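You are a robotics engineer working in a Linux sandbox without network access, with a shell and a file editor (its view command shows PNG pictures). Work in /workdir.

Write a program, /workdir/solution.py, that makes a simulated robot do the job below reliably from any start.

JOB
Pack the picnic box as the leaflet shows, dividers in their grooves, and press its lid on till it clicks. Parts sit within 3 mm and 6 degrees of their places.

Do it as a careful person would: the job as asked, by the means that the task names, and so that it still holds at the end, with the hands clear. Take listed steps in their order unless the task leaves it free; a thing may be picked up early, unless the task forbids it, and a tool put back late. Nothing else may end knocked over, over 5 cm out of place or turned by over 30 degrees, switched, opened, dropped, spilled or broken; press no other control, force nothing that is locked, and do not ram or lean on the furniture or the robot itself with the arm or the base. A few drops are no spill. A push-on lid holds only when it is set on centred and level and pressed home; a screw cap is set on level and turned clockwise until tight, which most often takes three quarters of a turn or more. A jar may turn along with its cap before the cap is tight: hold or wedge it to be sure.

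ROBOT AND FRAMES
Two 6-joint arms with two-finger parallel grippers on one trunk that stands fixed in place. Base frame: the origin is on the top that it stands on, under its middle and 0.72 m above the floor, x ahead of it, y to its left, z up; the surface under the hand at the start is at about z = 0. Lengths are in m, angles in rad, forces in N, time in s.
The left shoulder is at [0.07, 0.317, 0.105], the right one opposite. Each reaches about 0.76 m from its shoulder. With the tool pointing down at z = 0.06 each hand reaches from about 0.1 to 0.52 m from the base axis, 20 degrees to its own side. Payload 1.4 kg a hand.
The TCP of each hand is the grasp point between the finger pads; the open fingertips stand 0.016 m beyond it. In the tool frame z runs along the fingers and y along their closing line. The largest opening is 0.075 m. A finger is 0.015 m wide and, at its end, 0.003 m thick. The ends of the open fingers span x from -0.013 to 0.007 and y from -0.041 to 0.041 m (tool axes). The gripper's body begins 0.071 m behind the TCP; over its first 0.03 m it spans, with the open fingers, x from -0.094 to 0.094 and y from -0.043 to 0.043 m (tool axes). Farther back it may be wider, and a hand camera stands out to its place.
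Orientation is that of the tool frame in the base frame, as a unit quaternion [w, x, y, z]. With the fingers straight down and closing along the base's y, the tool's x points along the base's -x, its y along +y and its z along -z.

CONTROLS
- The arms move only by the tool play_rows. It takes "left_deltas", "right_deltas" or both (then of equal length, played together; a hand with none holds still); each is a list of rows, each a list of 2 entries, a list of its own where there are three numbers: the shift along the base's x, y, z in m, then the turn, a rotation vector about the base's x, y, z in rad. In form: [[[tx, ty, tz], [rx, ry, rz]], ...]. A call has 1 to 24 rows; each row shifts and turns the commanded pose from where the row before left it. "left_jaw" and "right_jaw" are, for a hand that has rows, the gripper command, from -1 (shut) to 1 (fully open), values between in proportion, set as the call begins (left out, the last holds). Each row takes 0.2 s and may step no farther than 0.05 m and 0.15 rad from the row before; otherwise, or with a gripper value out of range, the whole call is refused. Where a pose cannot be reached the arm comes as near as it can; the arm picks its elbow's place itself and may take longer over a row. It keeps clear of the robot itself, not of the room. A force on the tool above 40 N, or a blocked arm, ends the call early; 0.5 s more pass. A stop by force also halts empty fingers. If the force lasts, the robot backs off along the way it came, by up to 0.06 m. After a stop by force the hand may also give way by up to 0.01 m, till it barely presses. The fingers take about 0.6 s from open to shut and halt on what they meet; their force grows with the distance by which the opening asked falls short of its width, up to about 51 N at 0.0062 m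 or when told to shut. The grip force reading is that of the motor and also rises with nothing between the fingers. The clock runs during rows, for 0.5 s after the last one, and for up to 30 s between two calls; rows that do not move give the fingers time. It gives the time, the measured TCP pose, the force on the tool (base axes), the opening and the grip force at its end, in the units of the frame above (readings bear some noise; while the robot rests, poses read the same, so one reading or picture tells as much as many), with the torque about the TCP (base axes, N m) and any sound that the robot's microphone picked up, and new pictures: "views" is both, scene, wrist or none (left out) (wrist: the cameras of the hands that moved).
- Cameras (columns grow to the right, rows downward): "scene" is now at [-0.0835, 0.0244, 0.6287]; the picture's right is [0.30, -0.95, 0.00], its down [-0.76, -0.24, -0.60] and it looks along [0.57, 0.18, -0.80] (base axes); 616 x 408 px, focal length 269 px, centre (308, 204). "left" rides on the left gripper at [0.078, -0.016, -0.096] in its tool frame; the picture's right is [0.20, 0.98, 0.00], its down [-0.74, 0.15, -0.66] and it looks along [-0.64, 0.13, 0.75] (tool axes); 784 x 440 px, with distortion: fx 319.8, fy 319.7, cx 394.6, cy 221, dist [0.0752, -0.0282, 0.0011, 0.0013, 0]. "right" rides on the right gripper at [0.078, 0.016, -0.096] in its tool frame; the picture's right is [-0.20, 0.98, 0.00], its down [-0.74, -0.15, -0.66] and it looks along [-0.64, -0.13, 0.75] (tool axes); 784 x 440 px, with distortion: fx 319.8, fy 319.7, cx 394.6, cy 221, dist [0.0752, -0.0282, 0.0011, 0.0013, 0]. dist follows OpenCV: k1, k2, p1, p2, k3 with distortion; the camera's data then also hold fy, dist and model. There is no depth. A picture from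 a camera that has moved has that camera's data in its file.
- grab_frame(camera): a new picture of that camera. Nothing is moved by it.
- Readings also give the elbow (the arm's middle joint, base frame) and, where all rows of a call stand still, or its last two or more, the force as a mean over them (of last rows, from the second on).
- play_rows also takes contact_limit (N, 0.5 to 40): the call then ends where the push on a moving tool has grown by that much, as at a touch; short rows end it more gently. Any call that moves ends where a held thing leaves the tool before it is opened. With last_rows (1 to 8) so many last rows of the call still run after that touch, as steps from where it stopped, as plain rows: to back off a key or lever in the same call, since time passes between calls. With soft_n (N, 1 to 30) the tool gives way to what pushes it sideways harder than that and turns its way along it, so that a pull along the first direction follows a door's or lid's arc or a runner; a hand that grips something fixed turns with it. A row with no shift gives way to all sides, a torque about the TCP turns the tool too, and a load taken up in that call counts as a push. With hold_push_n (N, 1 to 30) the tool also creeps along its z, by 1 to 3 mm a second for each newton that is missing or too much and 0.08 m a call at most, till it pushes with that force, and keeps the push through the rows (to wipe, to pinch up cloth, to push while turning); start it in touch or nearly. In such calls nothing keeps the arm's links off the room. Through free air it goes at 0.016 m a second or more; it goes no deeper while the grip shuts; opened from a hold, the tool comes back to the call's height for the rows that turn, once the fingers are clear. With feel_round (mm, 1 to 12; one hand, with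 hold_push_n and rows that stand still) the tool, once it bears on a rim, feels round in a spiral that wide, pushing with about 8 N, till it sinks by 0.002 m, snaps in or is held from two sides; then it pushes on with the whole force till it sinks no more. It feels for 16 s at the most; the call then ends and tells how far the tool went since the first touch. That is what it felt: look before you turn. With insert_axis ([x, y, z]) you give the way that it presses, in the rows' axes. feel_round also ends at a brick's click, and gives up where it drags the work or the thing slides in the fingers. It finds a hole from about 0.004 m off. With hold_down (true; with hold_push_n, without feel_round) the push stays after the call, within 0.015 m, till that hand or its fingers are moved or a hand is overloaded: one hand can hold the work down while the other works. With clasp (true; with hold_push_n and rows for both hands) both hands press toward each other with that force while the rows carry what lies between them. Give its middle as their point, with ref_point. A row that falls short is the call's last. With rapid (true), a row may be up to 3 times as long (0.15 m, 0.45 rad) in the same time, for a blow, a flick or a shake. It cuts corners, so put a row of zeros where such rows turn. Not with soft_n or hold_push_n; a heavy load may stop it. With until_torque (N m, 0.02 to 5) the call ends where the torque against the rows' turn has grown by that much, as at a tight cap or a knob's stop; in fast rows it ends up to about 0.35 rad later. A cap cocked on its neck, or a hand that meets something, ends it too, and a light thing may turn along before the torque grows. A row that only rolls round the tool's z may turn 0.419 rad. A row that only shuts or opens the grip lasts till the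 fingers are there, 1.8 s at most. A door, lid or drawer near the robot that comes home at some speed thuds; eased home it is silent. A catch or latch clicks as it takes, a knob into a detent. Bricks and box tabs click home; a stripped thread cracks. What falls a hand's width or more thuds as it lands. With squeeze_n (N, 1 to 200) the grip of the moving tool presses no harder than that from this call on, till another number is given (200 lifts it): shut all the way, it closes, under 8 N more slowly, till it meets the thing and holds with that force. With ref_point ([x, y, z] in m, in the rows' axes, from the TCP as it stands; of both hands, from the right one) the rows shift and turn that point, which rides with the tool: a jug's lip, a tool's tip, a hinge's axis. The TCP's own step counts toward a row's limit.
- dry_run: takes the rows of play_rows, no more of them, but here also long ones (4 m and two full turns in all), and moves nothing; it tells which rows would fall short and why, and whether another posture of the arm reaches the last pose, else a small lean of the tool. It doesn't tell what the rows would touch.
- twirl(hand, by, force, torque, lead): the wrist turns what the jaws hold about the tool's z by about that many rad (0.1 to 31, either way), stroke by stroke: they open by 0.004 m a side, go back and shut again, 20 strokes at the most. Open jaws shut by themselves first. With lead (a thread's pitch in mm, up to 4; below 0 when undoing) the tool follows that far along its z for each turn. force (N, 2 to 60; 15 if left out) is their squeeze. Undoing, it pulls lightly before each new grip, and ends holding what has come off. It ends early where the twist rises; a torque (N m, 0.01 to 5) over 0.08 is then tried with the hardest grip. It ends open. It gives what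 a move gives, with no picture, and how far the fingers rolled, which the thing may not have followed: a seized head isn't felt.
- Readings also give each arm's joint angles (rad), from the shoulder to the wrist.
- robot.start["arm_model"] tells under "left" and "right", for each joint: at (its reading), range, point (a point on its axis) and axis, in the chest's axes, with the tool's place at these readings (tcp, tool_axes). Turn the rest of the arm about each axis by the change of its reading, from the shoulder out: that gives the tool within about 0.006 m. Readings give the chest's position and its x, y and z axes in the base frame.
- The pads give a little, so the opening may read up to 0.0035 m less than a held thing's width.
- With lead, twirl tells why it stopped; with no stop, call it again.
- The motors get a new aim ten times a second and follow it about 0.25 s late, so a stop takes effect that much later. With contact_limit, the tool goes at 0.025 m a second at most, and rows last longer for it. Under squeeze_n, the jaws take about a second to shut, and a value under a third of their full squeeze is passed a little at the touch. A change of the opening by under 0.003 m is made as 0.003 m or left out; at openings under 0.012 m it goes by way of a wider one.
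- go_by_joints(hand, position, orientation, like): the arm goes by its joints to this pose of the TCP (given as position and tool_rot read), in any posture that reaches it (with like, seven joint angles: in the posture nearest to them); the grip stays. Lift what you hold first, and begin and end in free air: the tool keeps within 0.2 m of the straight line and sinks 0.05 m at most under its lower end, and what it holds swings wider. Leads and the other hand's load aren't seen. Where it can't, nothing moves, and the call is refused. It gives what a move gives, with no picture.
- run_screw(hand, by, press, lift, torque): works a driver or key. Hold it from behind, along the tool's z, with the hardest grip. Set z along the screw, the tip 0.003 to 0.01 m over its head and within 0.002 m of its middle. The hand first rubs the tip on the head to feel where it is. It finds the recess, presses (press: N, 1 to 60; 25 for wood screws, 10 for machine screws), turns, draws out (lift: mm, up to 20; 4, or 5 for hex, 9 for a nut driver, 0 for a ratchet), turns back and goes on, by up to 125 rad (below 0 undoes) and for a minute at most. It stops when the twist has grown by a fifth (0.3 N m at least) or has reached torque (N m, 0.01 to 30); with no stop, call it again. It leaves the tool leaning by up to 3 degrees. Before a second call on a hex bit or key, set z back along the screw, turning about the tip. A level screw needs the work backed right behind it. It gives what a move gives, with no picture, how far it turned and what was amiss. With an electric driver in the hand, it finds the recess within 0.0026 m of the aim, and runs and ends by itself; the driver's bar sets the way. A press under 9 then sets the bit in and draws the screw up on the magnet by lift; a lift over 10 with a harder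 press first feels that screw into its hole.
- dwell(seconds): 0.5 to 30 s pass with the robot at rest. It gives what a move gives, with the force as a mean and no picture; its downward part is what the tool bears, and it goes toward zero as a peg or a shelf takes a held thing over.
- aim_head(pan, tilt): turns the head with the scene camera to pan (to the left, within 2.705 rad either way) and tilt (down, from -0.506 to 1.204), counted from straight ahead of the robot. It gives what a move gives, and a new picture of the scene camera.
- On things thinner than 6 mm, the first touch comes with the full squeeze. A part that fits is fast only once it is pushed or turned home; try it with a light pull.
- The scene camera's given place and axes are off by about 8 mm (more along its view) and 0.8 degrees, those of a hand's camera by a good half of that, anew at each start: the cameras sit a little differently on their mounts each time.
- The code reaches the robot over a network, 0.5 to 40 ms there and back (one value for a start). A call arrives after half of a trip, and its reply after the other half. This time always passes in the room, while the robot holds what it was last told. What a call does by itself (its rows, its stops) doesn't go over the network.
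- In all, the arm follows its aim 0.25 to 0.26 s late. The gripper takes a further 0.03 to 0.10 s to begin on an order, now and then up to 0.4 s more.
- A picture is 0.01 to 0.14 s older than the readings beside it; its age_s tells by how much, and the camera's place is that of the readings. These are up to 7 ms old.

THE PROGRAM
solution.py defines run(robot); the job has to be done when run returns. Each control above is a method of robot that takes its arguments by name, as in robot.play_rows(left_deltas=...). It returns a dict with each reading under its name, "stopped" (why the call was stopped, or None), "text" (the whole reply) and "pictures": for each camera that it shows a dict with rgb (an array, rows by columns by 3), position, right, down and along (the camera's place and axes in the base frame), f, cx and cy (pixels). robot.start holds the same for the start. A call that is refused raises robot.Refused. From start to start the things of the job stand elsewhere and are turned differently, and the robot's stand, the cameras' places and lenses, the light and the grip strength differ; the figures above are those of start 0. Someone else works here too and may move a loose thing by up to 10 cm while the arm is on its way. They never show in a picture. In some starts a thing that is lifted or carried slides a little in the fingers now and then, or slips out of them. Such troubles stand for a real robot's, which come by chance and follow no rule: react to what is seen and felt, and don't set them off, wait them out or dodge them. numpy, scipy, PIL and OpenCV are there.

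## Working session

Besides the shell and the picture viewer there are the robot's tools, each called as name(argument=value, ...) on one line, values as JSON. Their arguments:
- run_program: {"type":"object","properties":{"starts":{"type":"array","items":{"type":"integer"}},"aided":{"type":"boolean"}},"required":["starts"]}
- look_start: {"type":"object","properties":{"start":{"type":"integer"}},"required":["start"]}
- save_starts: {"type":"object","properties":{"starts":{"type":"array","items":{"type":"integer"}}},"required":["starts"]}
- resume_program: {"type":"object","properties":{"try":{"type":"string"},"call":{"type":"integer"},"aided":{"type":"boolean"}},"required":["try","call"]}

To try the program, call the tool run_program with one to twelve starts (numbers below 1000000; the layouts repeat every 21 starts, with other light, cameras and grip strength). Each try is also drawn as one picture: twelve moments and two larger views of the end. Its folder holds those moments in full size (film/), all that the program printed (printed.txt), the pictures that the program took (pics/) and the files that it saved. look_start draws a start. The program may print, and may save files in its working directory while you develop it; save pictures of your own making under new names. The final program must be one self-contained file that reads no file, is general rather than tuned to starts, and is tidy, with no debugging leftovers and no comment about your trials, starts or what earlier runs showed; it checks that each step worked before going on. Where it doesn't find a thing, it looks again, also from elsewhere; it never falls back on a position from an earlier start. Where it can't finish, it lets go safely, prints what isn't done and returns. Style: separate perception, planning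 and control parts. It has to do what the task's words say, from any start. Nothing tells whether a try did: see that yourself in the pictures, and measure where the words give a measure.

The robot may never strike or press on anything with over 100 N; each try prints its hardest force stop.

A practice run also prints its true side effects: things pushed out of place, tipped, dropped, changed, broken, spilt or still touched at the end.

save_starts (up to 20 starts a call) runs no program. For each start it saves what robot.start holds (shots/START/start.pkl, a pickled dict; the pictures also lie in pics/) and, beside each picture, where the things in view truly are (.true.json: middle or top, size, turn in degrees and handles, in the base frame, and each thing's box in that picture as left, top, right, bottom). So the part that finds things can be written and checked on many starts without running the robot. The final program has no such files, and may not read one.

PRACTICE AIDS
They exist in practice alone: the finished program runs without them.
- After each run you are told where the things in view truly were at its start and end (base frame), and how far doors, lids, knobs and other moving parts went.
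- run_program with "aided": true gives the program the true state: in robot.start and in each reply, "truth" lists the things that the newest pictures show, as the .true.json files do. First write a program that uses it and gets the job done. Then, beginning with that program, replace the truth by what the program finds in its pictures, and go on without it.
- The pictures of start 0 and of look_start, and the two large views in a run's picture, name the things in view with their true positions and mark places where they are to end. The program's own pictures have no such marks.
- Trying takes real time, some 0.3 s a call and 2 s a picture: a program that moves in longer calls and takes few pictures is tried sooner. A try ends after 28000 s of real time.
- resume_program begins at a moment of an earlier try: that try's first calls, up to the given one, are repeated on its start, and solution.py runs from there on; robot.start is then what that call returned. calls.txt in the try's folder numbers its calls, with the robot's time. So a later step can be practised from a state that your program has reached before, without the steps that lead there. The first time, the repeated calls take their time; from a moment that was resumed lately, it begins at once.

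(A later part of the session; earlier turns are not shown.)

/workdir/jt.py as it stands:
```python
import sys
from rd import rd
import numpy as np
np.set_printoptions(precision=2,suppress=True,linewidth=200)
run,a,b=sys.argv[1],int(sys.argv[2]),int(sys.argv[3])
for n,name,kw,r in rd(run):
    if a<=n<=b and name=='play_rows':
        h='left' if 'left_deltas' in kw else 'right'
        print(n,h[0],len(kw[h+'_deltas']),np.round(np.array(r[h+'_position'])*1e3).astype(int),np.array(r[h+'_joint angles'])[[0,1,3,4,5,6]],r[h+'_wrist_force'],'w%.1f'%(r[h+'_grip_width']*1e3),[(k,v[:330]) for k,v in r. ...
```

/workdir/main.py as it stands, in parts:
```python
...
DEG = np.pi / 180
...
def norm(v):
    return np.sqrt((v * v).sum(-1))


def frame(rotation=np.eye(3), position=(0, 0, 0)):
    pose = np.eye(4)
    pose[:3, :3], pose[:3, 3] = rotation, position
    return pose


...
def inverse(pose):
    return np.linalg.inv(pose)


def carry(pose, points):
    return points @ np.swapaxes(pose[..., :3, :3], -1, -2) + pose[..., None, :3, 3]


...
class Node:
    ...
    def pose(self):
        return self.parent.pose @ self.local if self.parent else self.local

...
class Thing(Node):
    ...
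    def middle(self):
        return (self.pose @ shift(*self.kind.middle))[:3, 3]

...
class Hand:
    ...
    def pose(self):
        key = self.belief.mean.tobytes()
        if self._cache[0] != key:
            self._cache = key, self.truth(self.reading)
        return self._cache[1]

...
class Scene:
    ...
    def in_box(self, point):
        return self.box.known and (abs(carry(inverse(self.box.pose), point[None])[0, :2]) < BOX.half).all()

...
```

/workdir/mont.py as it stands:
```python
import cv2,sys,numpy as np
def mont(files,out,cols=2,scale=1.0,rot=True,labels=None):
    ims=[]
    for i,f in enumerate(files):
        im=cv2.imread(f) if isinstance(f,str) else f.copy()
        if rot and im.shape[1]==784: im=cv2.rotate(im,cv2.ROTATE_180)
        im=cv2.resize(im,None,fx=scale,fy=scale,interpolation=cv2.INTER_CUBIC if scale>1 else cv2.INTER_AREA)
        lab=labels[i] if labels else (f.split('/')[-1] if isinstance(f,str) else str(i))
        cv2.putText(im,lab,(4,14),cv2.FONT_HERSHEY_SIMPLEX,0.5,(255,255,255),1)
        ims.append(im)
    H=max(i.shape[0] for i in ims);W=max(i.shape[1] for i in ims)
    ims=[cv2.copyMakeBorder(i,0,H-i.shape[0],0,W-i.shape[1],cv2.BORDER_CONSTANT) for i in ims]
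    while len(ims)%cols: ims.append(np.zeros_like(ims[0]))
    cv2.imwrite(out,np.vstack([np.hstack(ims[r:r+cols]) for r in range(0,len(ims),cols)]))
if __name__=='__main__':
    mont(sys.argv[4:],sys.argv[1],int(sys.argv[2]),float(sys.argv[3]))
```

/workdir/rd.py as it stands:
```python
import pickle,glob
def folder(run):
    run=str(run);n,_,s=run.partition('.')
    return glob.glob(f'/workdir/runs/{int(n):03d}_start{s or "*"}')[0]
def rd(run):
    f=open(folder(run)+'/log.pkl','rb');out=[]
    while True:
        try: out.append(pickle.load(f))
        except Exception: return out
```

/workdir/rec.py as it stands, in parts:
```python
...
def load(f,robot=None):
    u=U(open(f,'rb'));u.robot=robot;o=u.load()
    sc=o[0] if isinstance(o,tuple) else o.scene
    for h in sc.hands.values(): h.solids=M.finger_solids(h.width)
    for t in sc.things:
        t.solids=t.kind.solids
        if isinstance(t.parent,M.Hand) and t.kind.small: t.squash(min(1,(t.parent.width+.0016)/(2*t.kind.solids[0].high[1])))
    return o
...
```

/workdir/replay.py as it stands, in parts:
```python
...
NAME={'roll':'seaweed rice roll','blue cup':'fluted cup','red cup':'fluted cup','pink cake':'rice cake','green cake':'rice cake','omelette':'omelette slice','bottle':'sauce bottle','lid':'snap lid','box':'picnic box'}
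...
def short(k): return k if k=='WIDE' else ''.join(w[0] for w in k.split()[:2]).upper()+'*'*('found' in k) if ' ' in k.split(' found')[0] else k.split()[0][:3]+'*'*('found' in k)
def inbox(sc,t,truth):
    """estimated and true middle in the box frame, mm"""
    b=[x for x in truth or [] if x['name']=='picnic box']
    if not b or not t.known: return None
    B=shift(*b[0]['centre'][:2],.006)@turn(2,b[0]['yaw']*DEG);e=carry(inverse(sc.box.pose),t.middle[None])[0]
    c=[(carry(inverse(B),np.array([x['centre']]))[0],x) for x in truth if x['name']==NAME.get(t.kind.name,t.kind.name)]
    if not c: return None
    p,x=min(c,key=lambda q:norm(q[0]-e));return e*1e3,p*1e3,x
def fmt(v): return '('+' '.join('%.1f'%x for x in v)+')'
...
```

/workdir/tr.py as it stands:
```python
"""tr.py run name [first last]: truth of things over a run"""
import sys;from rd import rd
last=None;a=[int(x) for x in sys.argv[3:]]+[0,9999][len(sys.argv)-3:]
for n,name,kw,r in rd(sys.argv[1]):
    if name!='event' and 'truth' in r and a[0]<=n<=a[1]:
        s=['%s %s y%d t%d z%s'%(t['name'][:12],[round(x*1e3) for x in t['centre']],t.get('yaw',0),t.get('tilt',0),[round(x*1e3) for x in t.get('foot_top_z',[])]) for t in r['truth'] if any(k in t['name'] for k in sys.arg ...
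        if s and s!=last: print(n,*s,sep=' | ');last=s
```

```bash
cd /workdir; python3 jt.py 15.7 379 392 | cut -c1-330; grep -E "^ *(37[0-9]|38[0-9]) " runs/015_start7/dev.txt | grep -v -E "slide|STOP" | cut -c1-200|head -20; python3 jt.py 15.12 253 270 | cut -c1-300
```

```text
380 l 7 [-14 100 172] [ 1.89 -1.26  2.65  0.5   1.59  0.21] [-4.2, -1.6, 6.8] w37.8 [('left hand out of reach, approached as far as the arm can', "row 5 (row 5: the arm would meet the robot's body; short by 0.003 m and 0.017 rad)")] 
381 l 6 [-13 104  95] [ 1.67 -1.13  2.78  0.52  1.39  0.57] [0.4, 0.3, 1.0] w37.8  
383 l 2 [ -7 110  92] [ 1.62 -1.1   2.76  0.57  1.34  0.48] [-1.7, -0.6, -0.8] w37.8  
384 l 4 [-10 109  90] [ 1.77 -1.11  2.76  0.55  1.47  0.32] [-2.6, 1.4, -2.4] w37.8  
387 l 2 [-10 108  95] [ 1.76 -1.09  2.73  0.56  1.47  0.34] [-9.4, 0.5, -8.9] w37.8 [('left hand out of reach, approached as far as the arm can', "row 2 (row 2: the arm would meet the robot's body; short by 0.006 m and 0.017 rad)")] 
388 l 21 [ -6 107  95] [ 1.75 -1.08  2.73  0.57  1.47  0.34] [-7.9, 0.9, -8.0] w37.8 [('left hand out of reach, approached as far as the arm can', "row 1 (row 1: the arm would meet the robot's body; short by 0.02 m and 0.087 rad)")] 
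389 l 21 [ -6 107  95] [ 1.75 -1.08  2.73  0.57  1.47  0.34] [-8.4, 0.3, -7.0] w37.8 [('left hand out of reach, approached as far as the arm can', "row 1 (row 1: the arm would meet the robot's body; short by 0.025 m and 0.105 rad)")] 
390 l 21 [ -6 107  95] [ 1.75 -1.08  2.73  0.57  1.47  0.34] [-8.5, 0.9, -8.0] w37.8 [('left hand out of reach, approached as far as the arm can', "row 1 (row 1: the arm would meet the robot's body; short by 0.023 m and 0.105 rad)")] 
391 l 21 [ -6 107  95] [ 1.75 -1.08  2.73  0.57  1.47  0.34] [-8.3, -0.3, -7.7] w37.8 [('left hand out of reach, approached as far as the arm can', "row 1 (row 1: the arm would meet the robot's body; short by 0.028 m and 0.105 rad)")] 
392 r 2 [ 248 -338  148] [-0.19 -0.09  1.83  1.45  1.6   0.05] [0.9, -0.1, 0.4] w47.6  
 370  577.2  1205   look left 0.7s mat 1.00/144 | box 0.94/160 | long divider 1.00/79 | roll 0.83/36 | roll 0.92/73 | pink cake 0.97/40 | short divider fo 0.93/70
 371  578.9  1207    travel [ 1.6  0.8 -0.   6.4 -1.9  0.3]
 372  578.9  1209   look left 0.8s mat 1.00/149 | box 0.91/158 | long divider 1.00/102 | short divider 0.86/80 | roll 0.85/52 | roll 0.96/69 | pink cake 0.97/40
 372  578.9  1209 ===  roll
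 373  582.2  1213    travel [ 0.6  0.2 -1.7  3.3  2.9 -3.5]
 374  582.2  1215   look left 0.9s mat 0.99/147 | box 0.87/146 | long divider 0.92/64 | roll 0.87/63 | roll 1.00/51 | blue cup 0.71/17 | lid 0.98/176
 375  584.1  1218    travel [ 0.8  0.1 -0.7  1.1  1.4  1.6]
 376  584.1  1220   look left 0.6s mat 0.99/151 | box 0.90/148 | long divider 0.89/65 | roll 0.92/64 | roll 1.00/54 | blue cup 0.56/18 | lid 0.98/176
 377  585.7  1222   look scene 0.3s roll found 1.12 0.71/45
 378  590.2  1228    travel [ 2.3 -2.1 -0.4 -0.8  4.4  6.3]
 379  590.2  1230   look left 0.2s mat 0.97/70 | WIDE | red cup 0.85/68 | bottle 0.98/60
 380  592.0  1232 SETBACK the arm does not reach there
 380  592.0  1232 ===  roll
 381  593.8  1234    travel [ -5.   -6.4  12.3 -32.7  50.4  49.6]
 382  593.8  1236   look left 0.3s mat 0.94/78 | red cup 0.85/96 | bottle 1.00/59
 384  596.4  1239    travel [ -3.4 -11.8  17.2 -70.6  28.2  29.5]
 385  596.4  1241   look left 0.1s mat 0.96/85 | red cup 0.82/85 | bottle 0.97/60
 386  597.5  1243   look scene 0.2s roll found 1.12 0.73/22
 387  598.8  1245 SETBACK the arm does not reach there
 387  598.8  1245 ===  roll
253 l 7 [123 194  61] [ 1.23 -0.52  2.45  1.15  1.54 -0.7 ] [-0.7, 0.7, -1.5] w38.3  
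255 l 7 [124 194  46] [ 1.22 -0.52  2.51  1.08  1.54 -0.72] [0.3, -0.5, 0.2] w38.3 [('left hand out of reach, approached as far as the arm can', "row 4 (row 4: the arm would meet the robot's body; short by 0.005 m and 0.035 rad)")] 
256 l 5 [123 195  83] [ 1.22 -0.54  2.38  1.24  1.53 -0.72] [-0.4, 0.5, -1.0] w38.3  
257 l 21 [120 202  82] [ 1.16 -0.54  2.38  1.24  1.54 -0.5 ] [-0.4, 0.2, -0.7] w38.3 [('left hand out of reach, approached as far as the arm can', "row 4 (row 4: the arm would meet the robot's body; short by 0.002 m and 0.087 rad)")] 
258 l 21 [120 202  82] [ 1.16 -0.54  2.38  1.24  1.54 -0.5 ] [-0.5, 0.3, -0.9] w38.3 [('left hand out of reach, approached as far as the arm can', "row 1 (row 1: the arm would meet the robot's body; short by 0.007 m and 0.122 rad)")] 
259 l 8 [129 200  86] [ 1.04 -0.65  2.4   1.33  1.37 -1.41] [-0.2, -0.8, 0.9] w38.3  
261 l 7 [129 198  63] [ 1.04 -0.65  2.49  1.23  1.36 -1.42] [0.1, -0.5, -0.2] w38.3  
263 l 7 [128 198  52] [ 1.05 -0.65  2.53  1.19  1.37 -1.41] [-0.4, -1.3, 0.7] w38.3 [('left hand out of reach, approached as far as the arm can', "row 2 (row 2: the arm would meet the robot's body; short by 0.005 m and 0.017 rad)")] 
264 l 4 [130 197  85] [ 1.05 -0.66  2.4   1.32  1.37 -1.43] [-0.5, 0.8, -1.9] w38.3  
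265 l 5 [117 195  84] [ 1.49 -0.37  2.33  1.3   1.71 -0.63] [0.1, -0.3, 1.6] w46.3  
267 l 7 [116 194  78] [ 1.49 -0.35  2.35  1.28  1.71 -0.62] [0.2, 0.0, -0.2] w46.3 [('left hand out of reach, approached as far as the arm can', "row 2 (row 2: the arm would meet the robot's body; short by 0.013 m and 0.052 rad)")] 
268 l 3 [120 193  81] [ 1.42 -0.32  2.31  1.28  1.7  -0.52] [-0.8, 0.8, -0.1] w46.3  
270 l 7 [119 193  76] [ 1.41 -0.31  2.33  1.27  1.69 -0.51] [-0.3, 0.1, 0.7] w46.3 [('left hand out of reach, approached as far as the arm can', "row 2 (row 2: the arm would meet the robot's body; short by 0.013 m and 0.052 rad)")] 
```

```bash
cd /workdir; python3 - <<'E'
from rd import rd
for n,name,kw,r in rd('15.7'):
    if name=='play_rows':
        h='left' if 'left_deltas' in kw else 'right'
        f=r[h+'_wrist_force'];g=r[h+'_gripper_force']
        if n>74 and (max(map(abs,f))>7 or g>9): print(n,h,f,g,r[h+'_grip_width'],kw.get('squeeze_n'),[l for l in r['text'].split('\n') if 'sound' in l or 'hear' in l])
E
python3 replay.py 15.7 103 150
```

```text
83 left [0.2, 0.5, 0.1] 34.2 0.0023 40 []
84 left [0.2, 0.0, 0.0] 34.5 0.0023 None []
85 left [-0.3, -0.7, 0.1] 34.4 0.0023 None []
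87 left [0.6, 0.0, 0.3] 34.9 0.0023 None []
89 left [0.6, 0.4, -0.2] 34.3 0.0023 None []
91 left [0.7, -0.4, -0.1] 34.6 0.0023 None []
93 left [-0.5, 0.0, 0.2] 34.7 0.0023 None []
94 left [0.0, 1.4, 1.3] 33.9 0.0023 None []
96 left [0.2, -0.1, 0.3] 34.4 0.0023 None []
98 left [-1.4, 0.8, -0.5] 34.4 0.0023 None []
112 left [0.3, -0.5, -0.3] 11.2 0.032 3.2 []
387 left [-9.4, 0.5, -8.9] 0.1 0.0378 None []
388 left [-7.9, 0.9, -8.0] 0.0 0.0378 None []
389 left [-8.4, 0.3, -7.0] 0.0 0.0378 None []
390 left [-8.5, 0.9, -8.0] 0.0 0.0378 None []
391 left [-8.3, -0.3, -7.7] 0.0 0.0378 None []
105 l fin91 rol100 lid*91 rol*100
107 l fin95 rol99 rol99 lid96
109 l fin96 rol99 rol100 lid96 rol*100
111 l fin96 rol94 rol99 lid94
115 l H err(-0.5 0.4 2.2) true(-63.7 40.0 75.0) t1/1 fin95 box100 LD93 SD84 rol42 lid90
118 l H err(-0.7 0.1 2.8) true(-63.7 40.0 75.0) t2/1 fin94 box100 LD94 SD84 rol48 lid91
120 l H err(-0.7 0.1 2.1) true(-62.2 44.2 52.0) t0/2 fin92 box100 LD96 SD94 rol36 lid90
122 l H err(-0.5 -0.9 2.1) true(-62.9 43.5 19.0) t0/0 fin96 box99 LD95 SD75 rol38 lid87
124 l H err(-0.4 -0.9 1.7) true(-62.9 43.5 19.0) t1/1 fin95 box99 LD95 SD73 rol36 lid88
127 l B err(-0.6 -0.2 0.2) true(-62.9 43.5 19.0) t0/0 fin94 box99 LD100 SD82 rol86 lid91
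129 l fin92 rol100 rol100 lid94 rol*100
131 l fin96 rol100 rol100 rol100 lid93
133 l fin94 rol99 rol100 rol100 lid95
137 l H err(-3.3 1.3 2.3) true(-17.7 39.9 70.0) t0/1 fin90 box92 LD95 rol98 rol39 lid97
140 l H err(-3.3 1.5 2.1) true(-17.7 39.9 71.0) t0/0 fin88 box88 LD95 rol98 rol44 lid97
143 l fin92 rol29 lid97
145 l fin90 rol28 lid85
148 l fin95 rol36 lid95
150 l fin91 rol100 rol100 lid92
```

```bash
cd /workdir; cat > a.py <<'E'
from rd import rd
for s in (0,3,5,7,9,12):
    L=[x for x in rd(f'15.{s}') if x[1]=='play_rows'];o=''
    for i,(n,name,kw,r) in enumerate(L):
        if kw.get('squeeze_n')==3.2:
            h='left' if 'left_deltas' in kw else 'right';p=[x for x in L[:i] if h+'_deltas' in x[2]][-1][3]
            o+=f" | {n} {p[h+'_grip_width']*1e3:.0f} {r['clock']-L[i-1][3]['clock']:.1f}s "+' '.join('%.1f/%.0f'%(x[3][h+'_grip_width']*1e3,x[3][h+'_gripper_force']) for x in L[i:i+3])
    print(s,o)
E
python3 a.py; python3 rv.py 15.7 3 170 170 111:385:270 115:385:270 127:385:290 133:385:270 137:385:270 143:385:270
```

```text
0  | 107 52 2.3s 30.8/7 30.1/4 30.1/4 | 152 52 2.3s 31.3/5 30.8/3 30.8/3 | 218 52 2.2s 30.8/6 29.9/4 29.9/4 | 244 43 2.0s 31.3/10 30.1/4 30.1/4 | 305 52 2.3s 30.3/6 29.9/4 29.9/4 | 324 52 2.2s 30.9/9 30.1/4 29.9/4 | 340 52 2.6s 32.0/12 30.1/4 30.1/4 | 359 52 2.2s 30.4/4 30.1/4 30.1/4 | 393 61 2.1s 46.2/6 46.2/6 46.2/6 | 414 62 1.9s 45.9/16 46.2/6 46.2/6 | 441 43 1.9s 31.6/7 30.9/3 30.9/3
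3  | 72 52 2.6s 30.0/4 29.6/4 29.6/5 | 91 52 2.3s 31.2/10 29.6/4 29.6/3 | 129 43 3.3s 30.0/4 30.0/3 30.0/3 | 147 52 2.6s 30.8/8 29.6/4 29.6/4
5  | 96 51 2.4s 31.3/9 29.6/6 29.6/5 | 114 52 2.2s 29.9/6 29.6/4 29.6/4 | 130 51 2.5s 31.9/5 31.3/3 31.3/3 | 155 51 2.2s 30.2/7 29.6/4 29.6/4 | 176 52 2.2s 30.4/7 29.9/4 29.9/4 | 196 57 2.3s 46.1/6 46.1/6 46.1/6 | 223 62 2.8s 46.1/6 46.1/6 46.1/6 | 248 46 3.4s 21.5/13 20.0/7 19.7/4 | 271 55 1.8s 46.1/4 46.1/5 46.1/4 | 313 41 2.1s 31.9/2 31.9/2 31.9/2 | 429 44 2.0s 31.0/4 30.7/3 30.7/3
7  | 112 52 2.2s 32.0/11 29.3/5 29.3/6 | 116 29 1.1s 29.3/6 29.3/6 29.3/5 | 134 52 2.4s 32.0/2 28.1/7 28.1/7 | 138 28 1.3s 28.1/7 28.1/7 28.1/7 | 141 28 1.3s 28.1/7 28.1/8 23.8/4 | 159 52 3.1s 29.6/4 29.6/5 29.6/5 | 199 42 1.6s 30.8/6 30.4/4 30.4/3 | 224 52 2.1s 30.4/8 29.6/5 29.6/4 | 242 52 2.2s 30.0/5 29.6/4 29.6/5 | 268 43 3.0s 31.6/1 28.9/5 28.9/6 | 286 52 2.7s 30.0/6 29.6/4 29.6/4
9  | 64 51 2.5s 31.2/11 29.3/5 29.3/5 | 85 52 2.2s 30.5/6 30.0/4 30.0/4 | 107 52 2.4s 30.7/3 30.7/3 30.7/3 | 132 52 2.0s 31.2/12 30.0/4 30.0/4 | 148 52 2.2s 30.0/5 29.7/4 30.0/4 | 169 63 2.7s 46.0/7 46.0/7 46.0/7 | 190 63 2.6s 45.7/5 45.7/4 45.7/5 | 210 43 1.9s 24.5/8 24.0/5 24.0/5 | 226 46 2.5s 24.3/6 24.0/4 24.0/4 | 243 46 2.6s 24.8/3 24.5/2 24.5/2 | 260 58 2.1s 36.2/5 36.0/3 36.0/4 | 285 56 2.3s 36.0/9 34.0/6 34.0/6 | 317 54 2.3s 39.0/4 39.0/3 30.0/0 | 320 30 0.7s 18.0/0 38.0/0 38.0/0
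12  | 72 52 2.2s 31.0/4 30.8/4 30.8/3 | 93 52 2.4s 31.0/11 29.9/4 29.9/5 | 118 52 2.2s 30.2/7 29.7/5 29.7/4 | 145 46 1.6s 31.1/7 30.4/4 30.4/3 | 160 52 2.4s 30.2/8 29.5/4 29.5/5 | 179 63 2.7s 46.1/8 46.1/8 46.1/7 | 204 63 2.7s 45.9/7 45.9/7 45.9/7 | 227 59 2.0s 46.3/2 46.3/2 46.3/2
```

View /workdir/v/a.png

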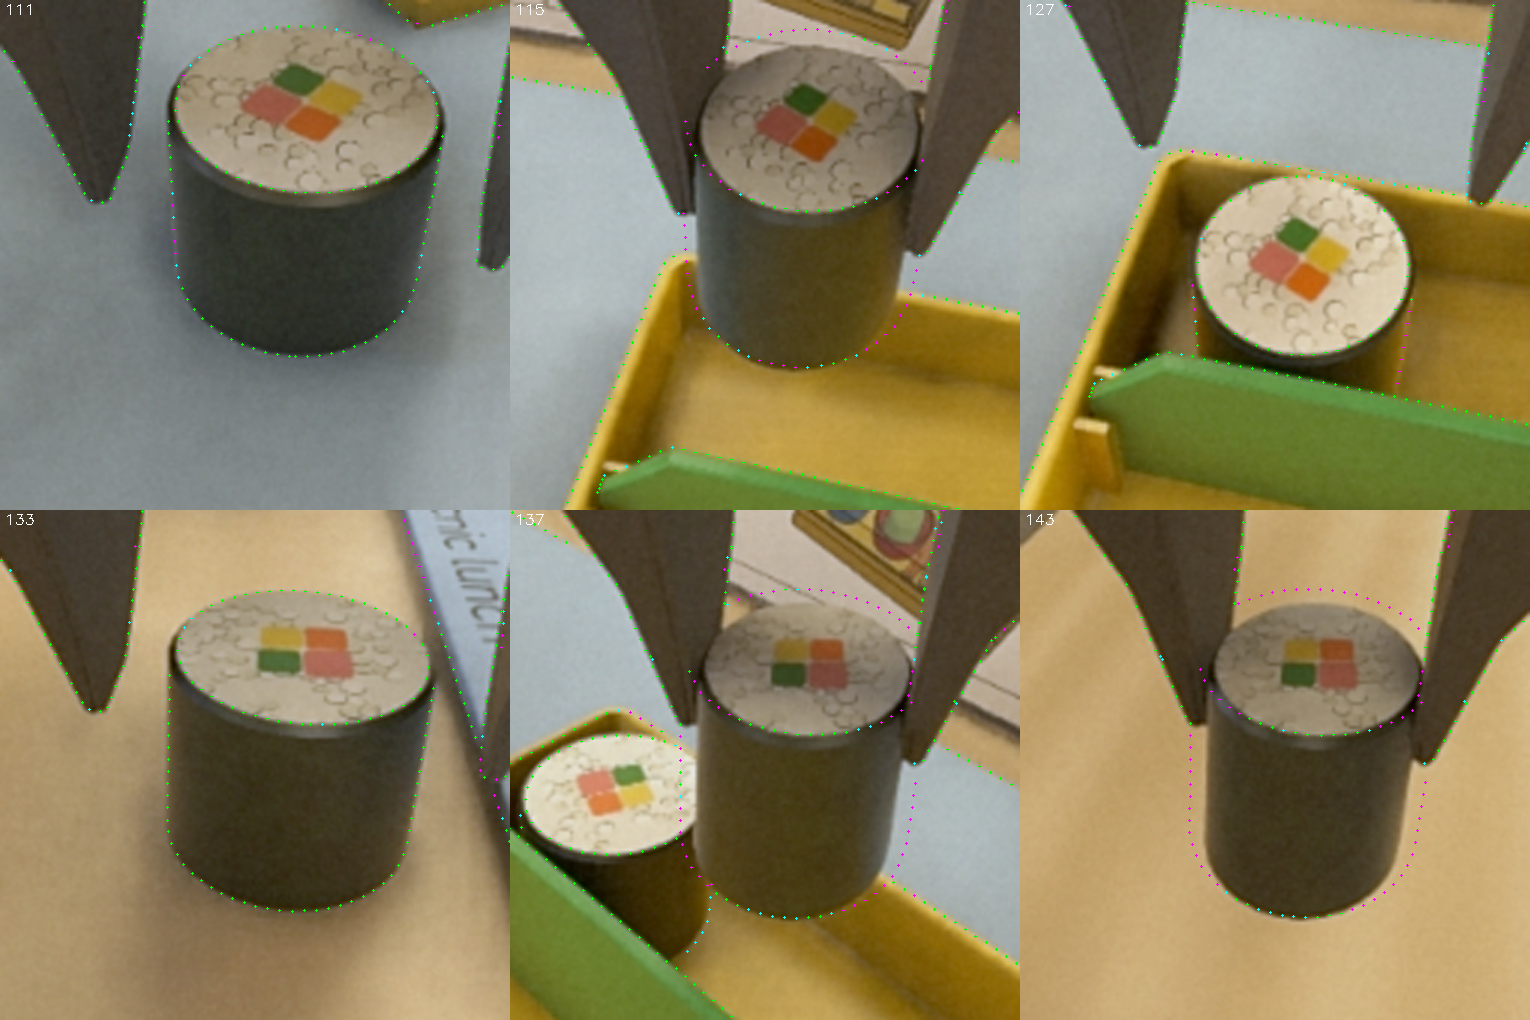

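```bash
cd /workdir; python3 replay.py 15.7 6 74 | cut -c1-110; grep -E " in |miss|STOP" runs/015_start7/dev.txt | awk '$1>16 && $1<74' | cut -c1-5,19-100;  python3 tr.py 15.7 "long div,picnic box" 20 56 | cut -c1-120
```

```text
10 l T err(1.5 0.8 -0.1) true(223.4 84.9 20.0) t0/0 LD100 SD96 ome98 ome*100 bot*100
12 l T err(1.2 1.0 -0.2) true(223.4 84.9 20.0) t0/0 LD99 SD98 ome100 ome100 bot100
14 l T err(1.0 1.1 -0.3) true(223.4 84.9 20.0) t0/0 LD99 SD98 ome98 ome96 bot99
19 l H err(-1.1 0.7 2.3) true(2.8 18.4 78.0) t0/3 box96 LD99
21 l H err(-1.1 0.3 1.9) true(0.7 19.1 51.0) t3/5 box96 LD96 PC88
23 l H err(-1.4 0.4 2.8) true(2.8 19.8 48.0) t3/5 box96 LD94 PC93
25 l H err(-0.9 0.2 2.7) true(2.1 19.1 48.0) t3/5 box98 LD95 PC88
28 l H err(-1.3 0.6 2.7) true(3.5 17.7 39.0) t3/5 box97 LD98 PC87
30 l H err(-0.7 -0.5 2.5) true(2.8 18.4 40.0) t3/5 box97 LD99 WIDE PC96
32 l H err(-0.7 0.3 4.0) true(3.5 17.7 35.0) t1/5 box94 LD98 PC96
34 l H err(-0.9 0.2 4.5) true(2.8 18.4 32.0) t1/7 box96 LD97 PC96 BC*97
38 l H err(-1.3 -0.0 5.2) true(2.1 17.7 71.0) t1/7 box98 LD94 PC92
40 l H err(-1.7 0.2 5.6) true(2.1 19.1 45.0) t3/8 box99 LD93 PC91
42 l H err(-0.9 -0.1 5.0) true(1.4 19.8 47.0) t3/8 box99 LD95 PC89
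44 l H err(-2.2 -0.4 8.7) true(3.5 19.1 42.0) t3/12 box100 LD94 PC93
46 l H err(-2.4 0.2 8.5) true(4.2 18.4 42.0) t3/12 box98 LD94 PC95
49 l H err(-1.2 -0.0 7.7) true(2.8 19.8 35.0) t3/9 box95 LD88 PC98
51 l H err(-1.0 -0.6 6.5) true(2.8 19.8 35.0) t3/9 box96 LD87 PC89
53 l H err(-0.9 0.4 7.4) true(3.5 19.1 32.0) t1/7 box95 LD90 PC96
55 l H err(-1.7 -4.1 0.8) true(2.8 19.8 32.0) t1/7 box63 LD96 WIDE PC85
59 l H err(-0.7 -0.2 7.8) true(4.2 18.4 70.0) t1/6 box98 LD91 WIDE PC95
61 l H err(-1.1 0.3 7.1) true(2.1 19.1 44.0) t2/8 box93 LD91 PC95
64 l H err(-1.5 0.6 6.8) true(3.5 17.7 35.0) t3/8 box93 LD89 PC91
66 l H err(-1.3 0.2 7.1) true(0.3 18.4 34.0) t3/7 box99 LD91 PC93
68 l H err(-1.1 0.3 6.6) true(-0.4 19.1 30.0) t0/5 box98 LD96 PC94
70 l H err(0.6 1.0 4.3) true(0.3 18.4 21.0) t1/1 box96 LD94 PC96
74 l B err(-0.1 0.3 0.2) true(0.3 19.8 21.0) t0/0 fin92 box89 LD91 rol*100
  21    miss [-1.7 -0.8 -2.  -0.8 -2.9 -2.9]
  23    miss [-0.8  0.8  0.  -0.1 -6.7  1.9]
  25    miss [-0.4  0.1  0.2 -0.9 -4.9  0.8]
  28    miss [  3.    2.   -0.2   4.1 -11.8  -0.4]
  30    miss [  3.2   1.6  -1.1   6.9 -10.2   0.9]
  32    in 16.0 [ 2.8 -1.  18.   0.3 -1.2 -0.1]
  34    in -1.0 [ 1.9 -0.4 15.5  1.  -0.8 -0.4]
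  40    miss [-0.8 -0.5  0.3 -0.5 -4.4  3.6]
  42    miss [-1.  -0.2 -1.1  2.7  1.1  3. ]
  44    miss [ 0.1 -0.3  0.   3.7 -6.4  0.7]
  46    miss [ 0.6  0.1  0.3  0.9 -5.7 -0.5]
  49    miss [ 1.7  2.4 -1.3  9.  -8.3  6.9]
  51    miss [  2.1   2.1  -0.2  11.7 -11.1   5.5]
  53    in 16.0 [ 2.7  0.5 18.4  0.8 -1.2  0.3]
  55    in -1.0 [ 1.1 -3.3 11.8  0.6 -1.3  0.4]
  61    miss [-0.6  0.2  0.  -1.9  1.2 -1.9]
  64    miss [ 2.9  1.8 -0.4  9.7 -9.8  3.3]
  66    miss [ 0.7 -0.   0.9  0.2  0.2  3.3]
  68    in 16.0 [-1.5  0.4 15.6 -0.  -0.1 -0.1]
  70    in -1.0 [ 0.9  0.3  4.3  0.4  0.5 -0.2]
20 | long divider [408, 225, 57] y45 t5 z[31, 82] | picnic box [395, 239, 19] y-135 t0 z[6, 32]
22 | long divider [407, 223, 54] y45 t5 z[29, 80] | picnic box [395, 239, 19] y-135 t0 z[6, 32]
24 | long divider [407, 224, 54] y45 t5 z[29, 79] | picnic box [395, 239, 19] y-135 t0 z[6, 32]
26 | long divider [405, 224, 45] y45 t5 z[21, 69] | picnic box [395, 239, 19] y-135 t0 z[6, 32]
27 | long divider [406, 225, 45] y45 t5 z[20, 71] | picnic box [396, 240, 19] y-135 t0 z[6, 32]
29 | long divider [408, 226, 46] y45 t5 z[21, 71] | picnic box [397, 241, 19] y-135 t0 z[6, 32]
31 | long divider [407, 226, 41] y45 t5 z[17, 66] | picnic box [397, 241, 19] y-135 t0 z[6, 32]
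33 | long divider [408, 226, 38] y45 t7 z[10, 66] | picnic box [397, 241, 19] y-135 t0 z[6, 32]
36 | long divider [406, 226, 74] y45 t7 z[46, 102] | picnic box [397, 241, 19] y-135 t0 z[6, 32]
37 | long divider [408, 227, 77] y45 t7 z[49, 104] | picnic box [397, 241, 19] y-135 t0 z[6, 32]
39 | long divider [409, 226, 51] y45 t8 z[21, 82] | picnic box [397, 241, 19] y-135 t0 z[6, 32]
41 | long divider [410, 226, 53] y45 t8 z[23, 82] | picnic box [397, 241, 19] y-135 t0 z[6, 32]
43 | long divider [408, 225, 48] y46 t12 z[12, 84] | picnic box [397, 241, 19] y-135 t0 z[6, 32]
45 | long divider [407, 225, 48] y46 t12 z[12, 83] | picnic box [397, 241, 19] y-135 t0 z[6, 32]
47 | long divider [408, 223, 42] y45 t10 z[10, 75] | picnic box [397, 241, 19] y-135 t0 z[6, 32]
48 | long divider [409, 225, 41] y45 t9 z[10, 73] | picnic box [397, 241, 19] y-135 t0 z[6, 32]
50 | long divider [409, 225, 41] y45 t9 z[10, 71] | picnic box [397, 241, 19] y-135 t0 z[6, 32]
52 | long divider [408, 225, 38] y46 t7 z[10, 66] | picnic box [397, 241, 19] y-135 t0 z[6, 32]
54 | long divider [409, 225, 38] y46 t7 z[10, 66] | picnic box [397, 241, 19] y-135 t0 z[6, 32]
56 | long divider [409, 224, 38] y46 t7 z[10, 66] | picnic box [397, 241, 19] y-135 t0 z[6, 32]
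```

```bash
cd /workdir; cat > held.py <<'E'
"""held.py run : true pose of the held thing in the read tool frame, change since the lift"""
import sys,glob
from rd import rd
from main import *
from replay import NAME
def truepose(x): return np.array(x['centre'])
for d in sorted(glob.glob(f'runs/{int(sys.argv[1]):03d}_start*')):
    s=d.split('start')[-1];L=rd(f'{sys.argv[1]}.{s}');held=None;last=None;print('##',s)
    for n,name,kw,r in L:
        if name=='event':
            if kw=='take': held=r[0][1];ser=[];n0=n;ref=None
            elif kw in('leave','lose') and held:
                if ser and (np.abs(np.array(ser)[:,1:4]).max()>2.6 or np.abs(np.array(ser)[:,4]).max()>2.5):
                    o='';p=np.zeros(4)
                    for q in ser:
                        if np.abs(np.array(q[1:])-p).max()>1.6: o+=' %d:(%.0f %.0f %.0f) %.0f°'%q;p=np.array(q[1:])
                    print(n0,nm[:9],o)
                held=None
        elif name=='play_rows' and held and 'truth' in r:
            w,*x=r[held+'_tool_rot'];T=frame(Rotation.from_quat([*x,w]).as_matrix(),r[held+'_position'])
            c=[t for t in r['truth'] if 'size' in t and t['name'] not in('picnic box','picnic lunch kit board')]
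            if ref: c=[t for t in c if t['name']==nm]
            if not c: continue
            t=min(c,key=lambda t:norm(truepose(t)-T[:3,3]));p=carry(inverse(T),truepose(t)[None])[0]*1e3
            if norm(p)>90: continue
            if not ref: ref=(p,T,t['tilt']);nm=t['name']
            up=T[:3,:3]@ref[1][:3,:3].T@[0,0,1]
            ser.append((n,*(p-ref[0]),(t['tilt']-np.arccos(min(1,up[2]))/DEG)*(ref[2]<3)))
E
python3 held.py 15
```

```text
## 0
22 long divi  24:(-1 -0 -3) -1°
51 short div  53:(-2 -3 -1) -0° 64:(-2 -1 -1) -1° 70:(-3 -1 -3) -2°
107 seaweed r  109:(-3 0 -2) -2° 115:(-3 1 -3) -5° 117:(-5 1 -3) -5°
152 seaweed r  160:(-0 1 -1) -4° 164:(-1 1 1) -3°
218 seaweed r  220:(0 0 -2) -1° 228:(1 0 3) -1°
244 seaweed r  246:(-4 -7 3) 1° 250:(-1 -4 5) 11°
305 seaweed r  307:(-1 1 -2) 0° 313:(3 0 1) -2°
324 seaweed r  326:(2 1 -5) -0° 330:(2 1 -3) -0°
340 seaweed r  350:(-1 -0 4) -1°
441 seaweed r  443:(-0 2 0) 1° 447:(1 2 0) -1° 453:(0 2 4) -1°
## 12
17 long divi  19:(-11 6 -1) -5° 20:(-12 3 -2) -7° 22:(-14 4 -2) -4° 28:(-12 3 -3) -4° 31:(-13 3 -2) -6° 35:(-13 5 -3) -7°
45 short div  47:(-12 2 -3) -2°
72 seaweed r  74:(-4 7 1) -2°
93 seaweed r  95:(14 5 -3) -3° 103:(13 6 -0) -3°
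118 seaweed r  120:(-11 9 1) -1° 126:(-13 9 1) -3° 128:(-12 8 1) -5°
145 seaweed r  147:(-14 -0 2) -2° 151:(-13 -2 1) -5°
160 seaweed r  162:(12 6 -2) -2° 170:(13 8 -0) -2°
179 fluted cu  181:(16 6 -3) -7°
204 fluted cu  206:(-13 -7 -1) -0° 212:(-14 -6 -3) -1°
## 3
16 long divi  18:(-14 2 -1) -4° 35:(-16 2 -1) -3°
47 short div  49:(16 -13 -3) -4° 53:(17 -11 -3) -5°
72 seaweed r  74:(-0 -5 -0) -3° 82:(-1 -4 4) -3°
91 seaweed r  93:(-18 -6 1) -2° 101:(-17 -6 4) -3°
129 seaweed r  131:(1 -1 -4) -0° 133:(1 -2 -6) -2°
147 seaweed r  149:(-18 22 1) -8° 161:(-17 22 3) -10°
## 5
13 long divi  15:(-6 2 1) -1° 26:(-5 1 1) -1° 34:(-6 2 0) -1°
61 short div  63:(0 5 1) -2° 67:(1 7 1) -2° 73:(1 5 0) -3°
96 seaweed r  99:(7 -5 0) -0°
114 seaweed r  116:(7 -5 -0) -3°
130 seaweed r  132:(4 -3 -9) -1° 140:(3 -4 -9) -4°
155 seaweed r  157:(2 17 -1) -4° 158:(9 15 -2) -5° 164:(8 14 -2) -5° 166:(9 13 2) -6°
176 seaweed r  178:(2 15 -0) -3° 179:(9 13 -2) -4° 187:(7 13 0) -6°
196 fluted cu  198:(5 3 -7) 1°
223 fluted cu  225:(5 -3 -3) -0°
248 rice cake  249:(0 0 0) 2° 250:(-4 -10 4) -3° 252:(-3 -10 4) -5° 254:(-3 -9 0) -5° 258:(-3 -9 -2) -6°
271 rice cake  273:(1 3 -0) -2° 275:(1 3 -1) 0°
429 seaweed r  439:(-0 0 -1) -3°
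## 7
15 long divi  17:(-6 8 -2) -4° 18:(-8 6 -0) -2° 20:(-9 7 -1) -0° 31:(-7 7 1) -0° 33:(-9 5 -4) 2° 36:(-7 6 2) 2° 43:(-6 7 6) 7° 47:(-5 6 5) 5° 52:(-6 7 4) 0° 54:(-10 4 -4) 0° 57:(-6 7 4) 1° 58:(-7 7 4) -1° 60:(-7 8 3) 2° 67:(-7 7 3) -2° 69:(-9 7 -0) -7° 71:(-10 5 -4) -7°
83 short div  85:(9 -4 -4) -5°
112 seaweed r  114:(-2 4 -2) -0° 121:(-3 5 -3) -3°
134 seaweed r  136:(-3 10 -2) -1° 142:(1 0 -1) 0° 144:(2 -2 -4) -0°
159 seaweed r  161:(-3 6 -2) -1° 165:(-4 6 -3) -4° 167:(-4 8 -3) -4°
224 seaweed r  226:(-9 10 -4) -2° 227:(-4 7 -10) -2° 229:(-3 6 -11) -5° 231:(-3 6 -11) -7°
242 seaweed r  244:(4 -12 -2) -4° 252:(5 -11 -1) -4°
268 seaweed r  270:(-1 2 -1) -0° 276:(-0 2 -1) -3°
286 seaweed r  288:(7 -11 -3) -4° 298:(7 -11 -1) -4°
## 9
15 long divi  17:(-7 18 -1) -5° 18:(-15 16 -1) -8° 20:(-15 15 -3) -6° 25:(-15 16 -2) -8°
39 short div  41:(16 -8 -2) -7°
64 seaweed r  66:(7 9 -2) -1° 72:(8 9 -0) -1°
85 seaweed r  87:(-7 -9 -5) -8° 88:(-2 -10 -2) -10°
107 seaweed r  109:(-1 11 -5) -0° 117:(-1 10 -5) -3°
132 seaweed r  134:(-16 3 -2) -5° 138:(-17 3 -2) -8°
148 seaweed r  150:(-5 2 -3) -5° 151:(4 -2 -1) -6° 159:(4 -2 1) -7°
169 fluted cu  171:(-8 -0 -1) -0°
190 fluted cu  192:(-4 6 -1) -1°
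210 rice cake  212:(-16 20 1) 0° 213:(-26 14 -0) 0°
226 rice cake  228:(-12 -18 2) 0°
243 rice cake  245:(-0 -6 2) -2° 247:(2 -4 1) -3° 249:(1 -4 1) -7°
260 omelette   262:(18 -14 5) -4° 263:(13 -18 10) -8° 271:(14 -19 10) -10°
285 omelette   287:(1 5 0) -0°
317 omelette   319:(12 1 55) -2°
```

```bash
cd /workdir; cat > held.py <<'E'
"""held.py run : estimate minus truth (box frame) of the held thing at its last looks over the box"""
import sys,glob,rec
from replay import *
for d in sorted(glob.glob(f'runs/{int(sys.argv[1]):03d}_start*')):
    print('##',d.split('start')[-1],end='');prev=None
    for f in sorted(glob.glob(d+'/snap/0*[lr].pkl')):
        sc,nm,data,truth=rec.load(f);t=sc.hands[nm].held;q=t and sc.in_box(t.middle) and inbox(sc,t,truth)
        if q and t.middle[2]<.07: prev=f" | {int(f[-9:-5])} {short(t.kind.name)} {fmt(q[0]-q[1])} t{np.arccos(min(1,abs(t.pose[2,2])))/DEG:.0f}/{q[2]['tilt']}"
        elif prev and not t: print(prev,end='');prev=None
    print()
E
python3 held.py 15; python3 replay.py 15.5 6 54 | cut -c1-80;grep -E " in |miss|STOP" runs/015_start5/dev.txt | awk '$1>13 && $1<54' | cut -c1-5,19-100
```

```text
## 0 | 40 LD (-0.4 -0.3 0.8) t1/0 | 69 SD (0.8 0.5 1.0) t0/1 | 116 rol (1.6 2.9 0.6) t0/0 | 163 rol (-1.0 2.1 -1.4) t0/1 | 227 rol (1.4 2.7 -3.3) t0/0 | 349 rol (0.8 2.1 -2.0) t0/0 | 368 rol (0.1 1.3 0.2) t0/0 | 402 BC (0.5 -0.3 1.4) t0/0 | 425 RC (0.5 -0.5 1.9) t0/0 | 452 rol (-1.0 1.4 -1.8) t0/0
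## 12 | 34 LD (-0.0 -0.2 0.3) t0/0 | 59 SD (0.4 0.8 -0.3) t0/0 | 79 rol (-0.4 1.9 -0.4) t0/0 | 102 rol (-0.8 1.5 -4.2) t0/1 | 127 rol (-2.6 0.4 -0.2) t0/2 | 169 rol (0.4 1.8 -1.1) t0/1 | 188 BC (-0.3 -0.4 1.2) t1/0 | 213 RC (1.2 0.1 0.5) t1/1 | 240 RC (0.0 -0.6 0.3) t0/0
## 3 | 36 LD (-0.0 0.3 1.1) t0/1 | 61 SD (-0.6 1.4 0.3) t0/0 | 81 rol (-1.7 3.3 -2.5) t0/0 | 100 rol (1.0 2.9 -2.9) t0/1 | 160 rol (1.6 3.0 -1.9) t0/0
## 5 | 50 LD (-0.1 1.3 0.4) t0/0 | 81 SD (0.7 1.4 -0.6) t0/1 | 104 rol (0.9 0.4 -0.4) t0/1 | 143 rol (-0.3 2.3 0.0) t0/0 | 165 rol (0.7 1.4 -2.8) t0/1 | 186 rol (0.6 1.4 -1.5) t0/1 | 205 BC (-0.0 -0.7 1.2) t0/0 | 236 RC (-0.4 -0.1 0.3) t0/0 | 257 PC (1.8 1.4 2.6) t1/0 | 278 BC (-0.1 -1.4 0.8) t0/0 | 320 rol (1.0 2.5 0.5) t1/0 | 442 rol (-0.0 0.8 0.4) t0/0
## 7 | 70 LD (0.4 0.8 3.2) t0/1 | 99 SD (0.1 1.0 0.5) t0/0 | 124 rol (-0.6 -1.0 1.7) t0/1 | 168 rol (0.2 2.4 1.2) t0/1 | 210 rol (-0.3 0.8 -0.6) t0/0 | 251 rol (0.9 1.9 -0.5) t0/1 | 297 rol (-0.3 1.5 -1.6) t0/0
## 9 | 28 LD (-0.1 -0.7 -0.1) t0/0 | 53 SD (1.1 0.0 -0.5) t0/0 | 71 rol (0.8 1.2 -1.4) t0/1 | 97 rol (0.8 0.9 -1.7) t0/0 | 120 rol (-0.3 1.3 -0.4) t0/0 | 158 rol (-0.2 1.0 -0.5) t0/0 | 180 BC (0.7 -1.2 0.2) t0/0 | 197 RC (0.9 -1.0 -0.1) t0/0 | 233 PC (0.8 -1.1 0.7) t0/179 | 250 GC (0.5 -1.4 -0.4) t0/0 | 270 ome (0.7 0.3 -0.4) t0/2 | 298 ome (-2.5 -0.3 -1.4) t1/1
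8 r T err(1.2 0.9 -0.2) true(223.0 85.0 20.0) t0/0 box92 LD99 SD80 ome98 bot*95
10 r T err(1.2 0.9 -0.2) true(223.0 85.0 20.0) t0/0 box98 LD99 WIDE SD97 ome95 b
12 r T err(1.2 1.0 -0.3) true(223.0 85.0 20.0) t0/0 box98 LD99 SD98 ome98 bot95
16 r H err(-0.6 0.2 0.1) true(-2.0 19.0 79.0) t0/0 box98 LD94
18 r H err(-1.2 0.1 -0.1) true(2.0 19.0 52.0) t3/3 box97 LD94
20 r H err(-0.5 0.5 0.2) true(3.0 18.0 51.0) t3/3 box97 LD90
22 r H err(-0.5 -0.2 0.3) true(2.0 19.0 52.0) t3/3 box96 LD91
24 r H err(-0.1 0.5 0.9) true(2.0 18.0 51.0) t3/3 box96 LD93
27 r H err(-1.3 0.4 0.1) true(4.0 18.0 41.0) t3/4 box96 LD91
29 r H err(-1.6 0.6 0.9) true(4.0 17.0 41.0) t3/4 box95 LD93
31 r H err(-0.4 0.2 0.0) true(4.0 17.0 40.0) t2/2 box96 LD93
35 r H err(-0.2 0.9 0.4) true(0.0 18.0 79.0) t0/1 box99 LD91
37 r H err(-0.4 0.4 0.3) true(2.0 18.0 50.0) t3/3 box97 LD88
39 r H err(-0.6 0.7 0.7) true(3.0 18.0 50.0) t3/3 box98 LD89
41 r H err(0.1 0.2 0.5) true(1.0 19.0 50.0) t3/3 box97 LD89
44 r H err(-0.2 -0.5 0.7) true(-0.7 19.0 40.0) t3/3 box96 LD87
46 r H err(0.0 -0.1 0.7) true(-1.7 19.0 40.0) t3/3 box95 LD87
48 r H err(0.4 0.3 1.1) true(-0.7 19.0 36.0) t1/1 box97 LD88
50 r H err(-0.2 0.9 0.7) true(0.3 18.0 21.0) t0/0 box100 LD92
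54 r B err(-0.4 2.0 -0.0) true(0.3 18.0 21.0) t0/0 fin97 box97 LD89 WIDE SD97
  18    miss [ 0.  -0.4 -0.8 -3.4 -1.4  2.5]
  20    miss [ 0.6  1.2 -0.2  0.4  0.9  2. ]
  22    miss [ 0.3  0.1 -1.3 -1.4  4.   1. ]
  24    miss [ 0.4  0.5 -0.8 -1.1  2.2 -1.4]
  27    miss [ 0.6  4.1  0.5  8.9 -0.8  0.7]
  29    miss [ 1.3  3.7 -0.4 11.3 -2.8  0.4]
  31    in 16.0 [ 3.6 -1.8 19.   0.2 -1.4 -0. ]
  37    miss [ 0.5  0.3  0.8 -4.  -4.3 -0.3]
  39    miss [ 0.4  1.1  0.4 -1.7  2.6  2.1]
  41    miss [-0.  -0.2  0.6 -2.3  2.3  1.8]
  44    miss [0.6 0.5 1.1 2.4 2.4 4.1]
  46    miss [ 0.2 -0.2  1.2  3.7 -0.   1.6]
  48    in 16.0 [-0.3  0.3 16.1 -0.1 -0.2 -0.3]
  50    in -1.0 [ 0.1 -0.1  0.7  0.1  0.  -0. ]
```

```bash
cd /workdir; python3 rv.py 15.7 2.2 180 260 14:400:310 19:400:310 25:400:310 38:400:310 42:400:310 44:400:310 59:400:310 68:400:310
```

```text
(no output)
```

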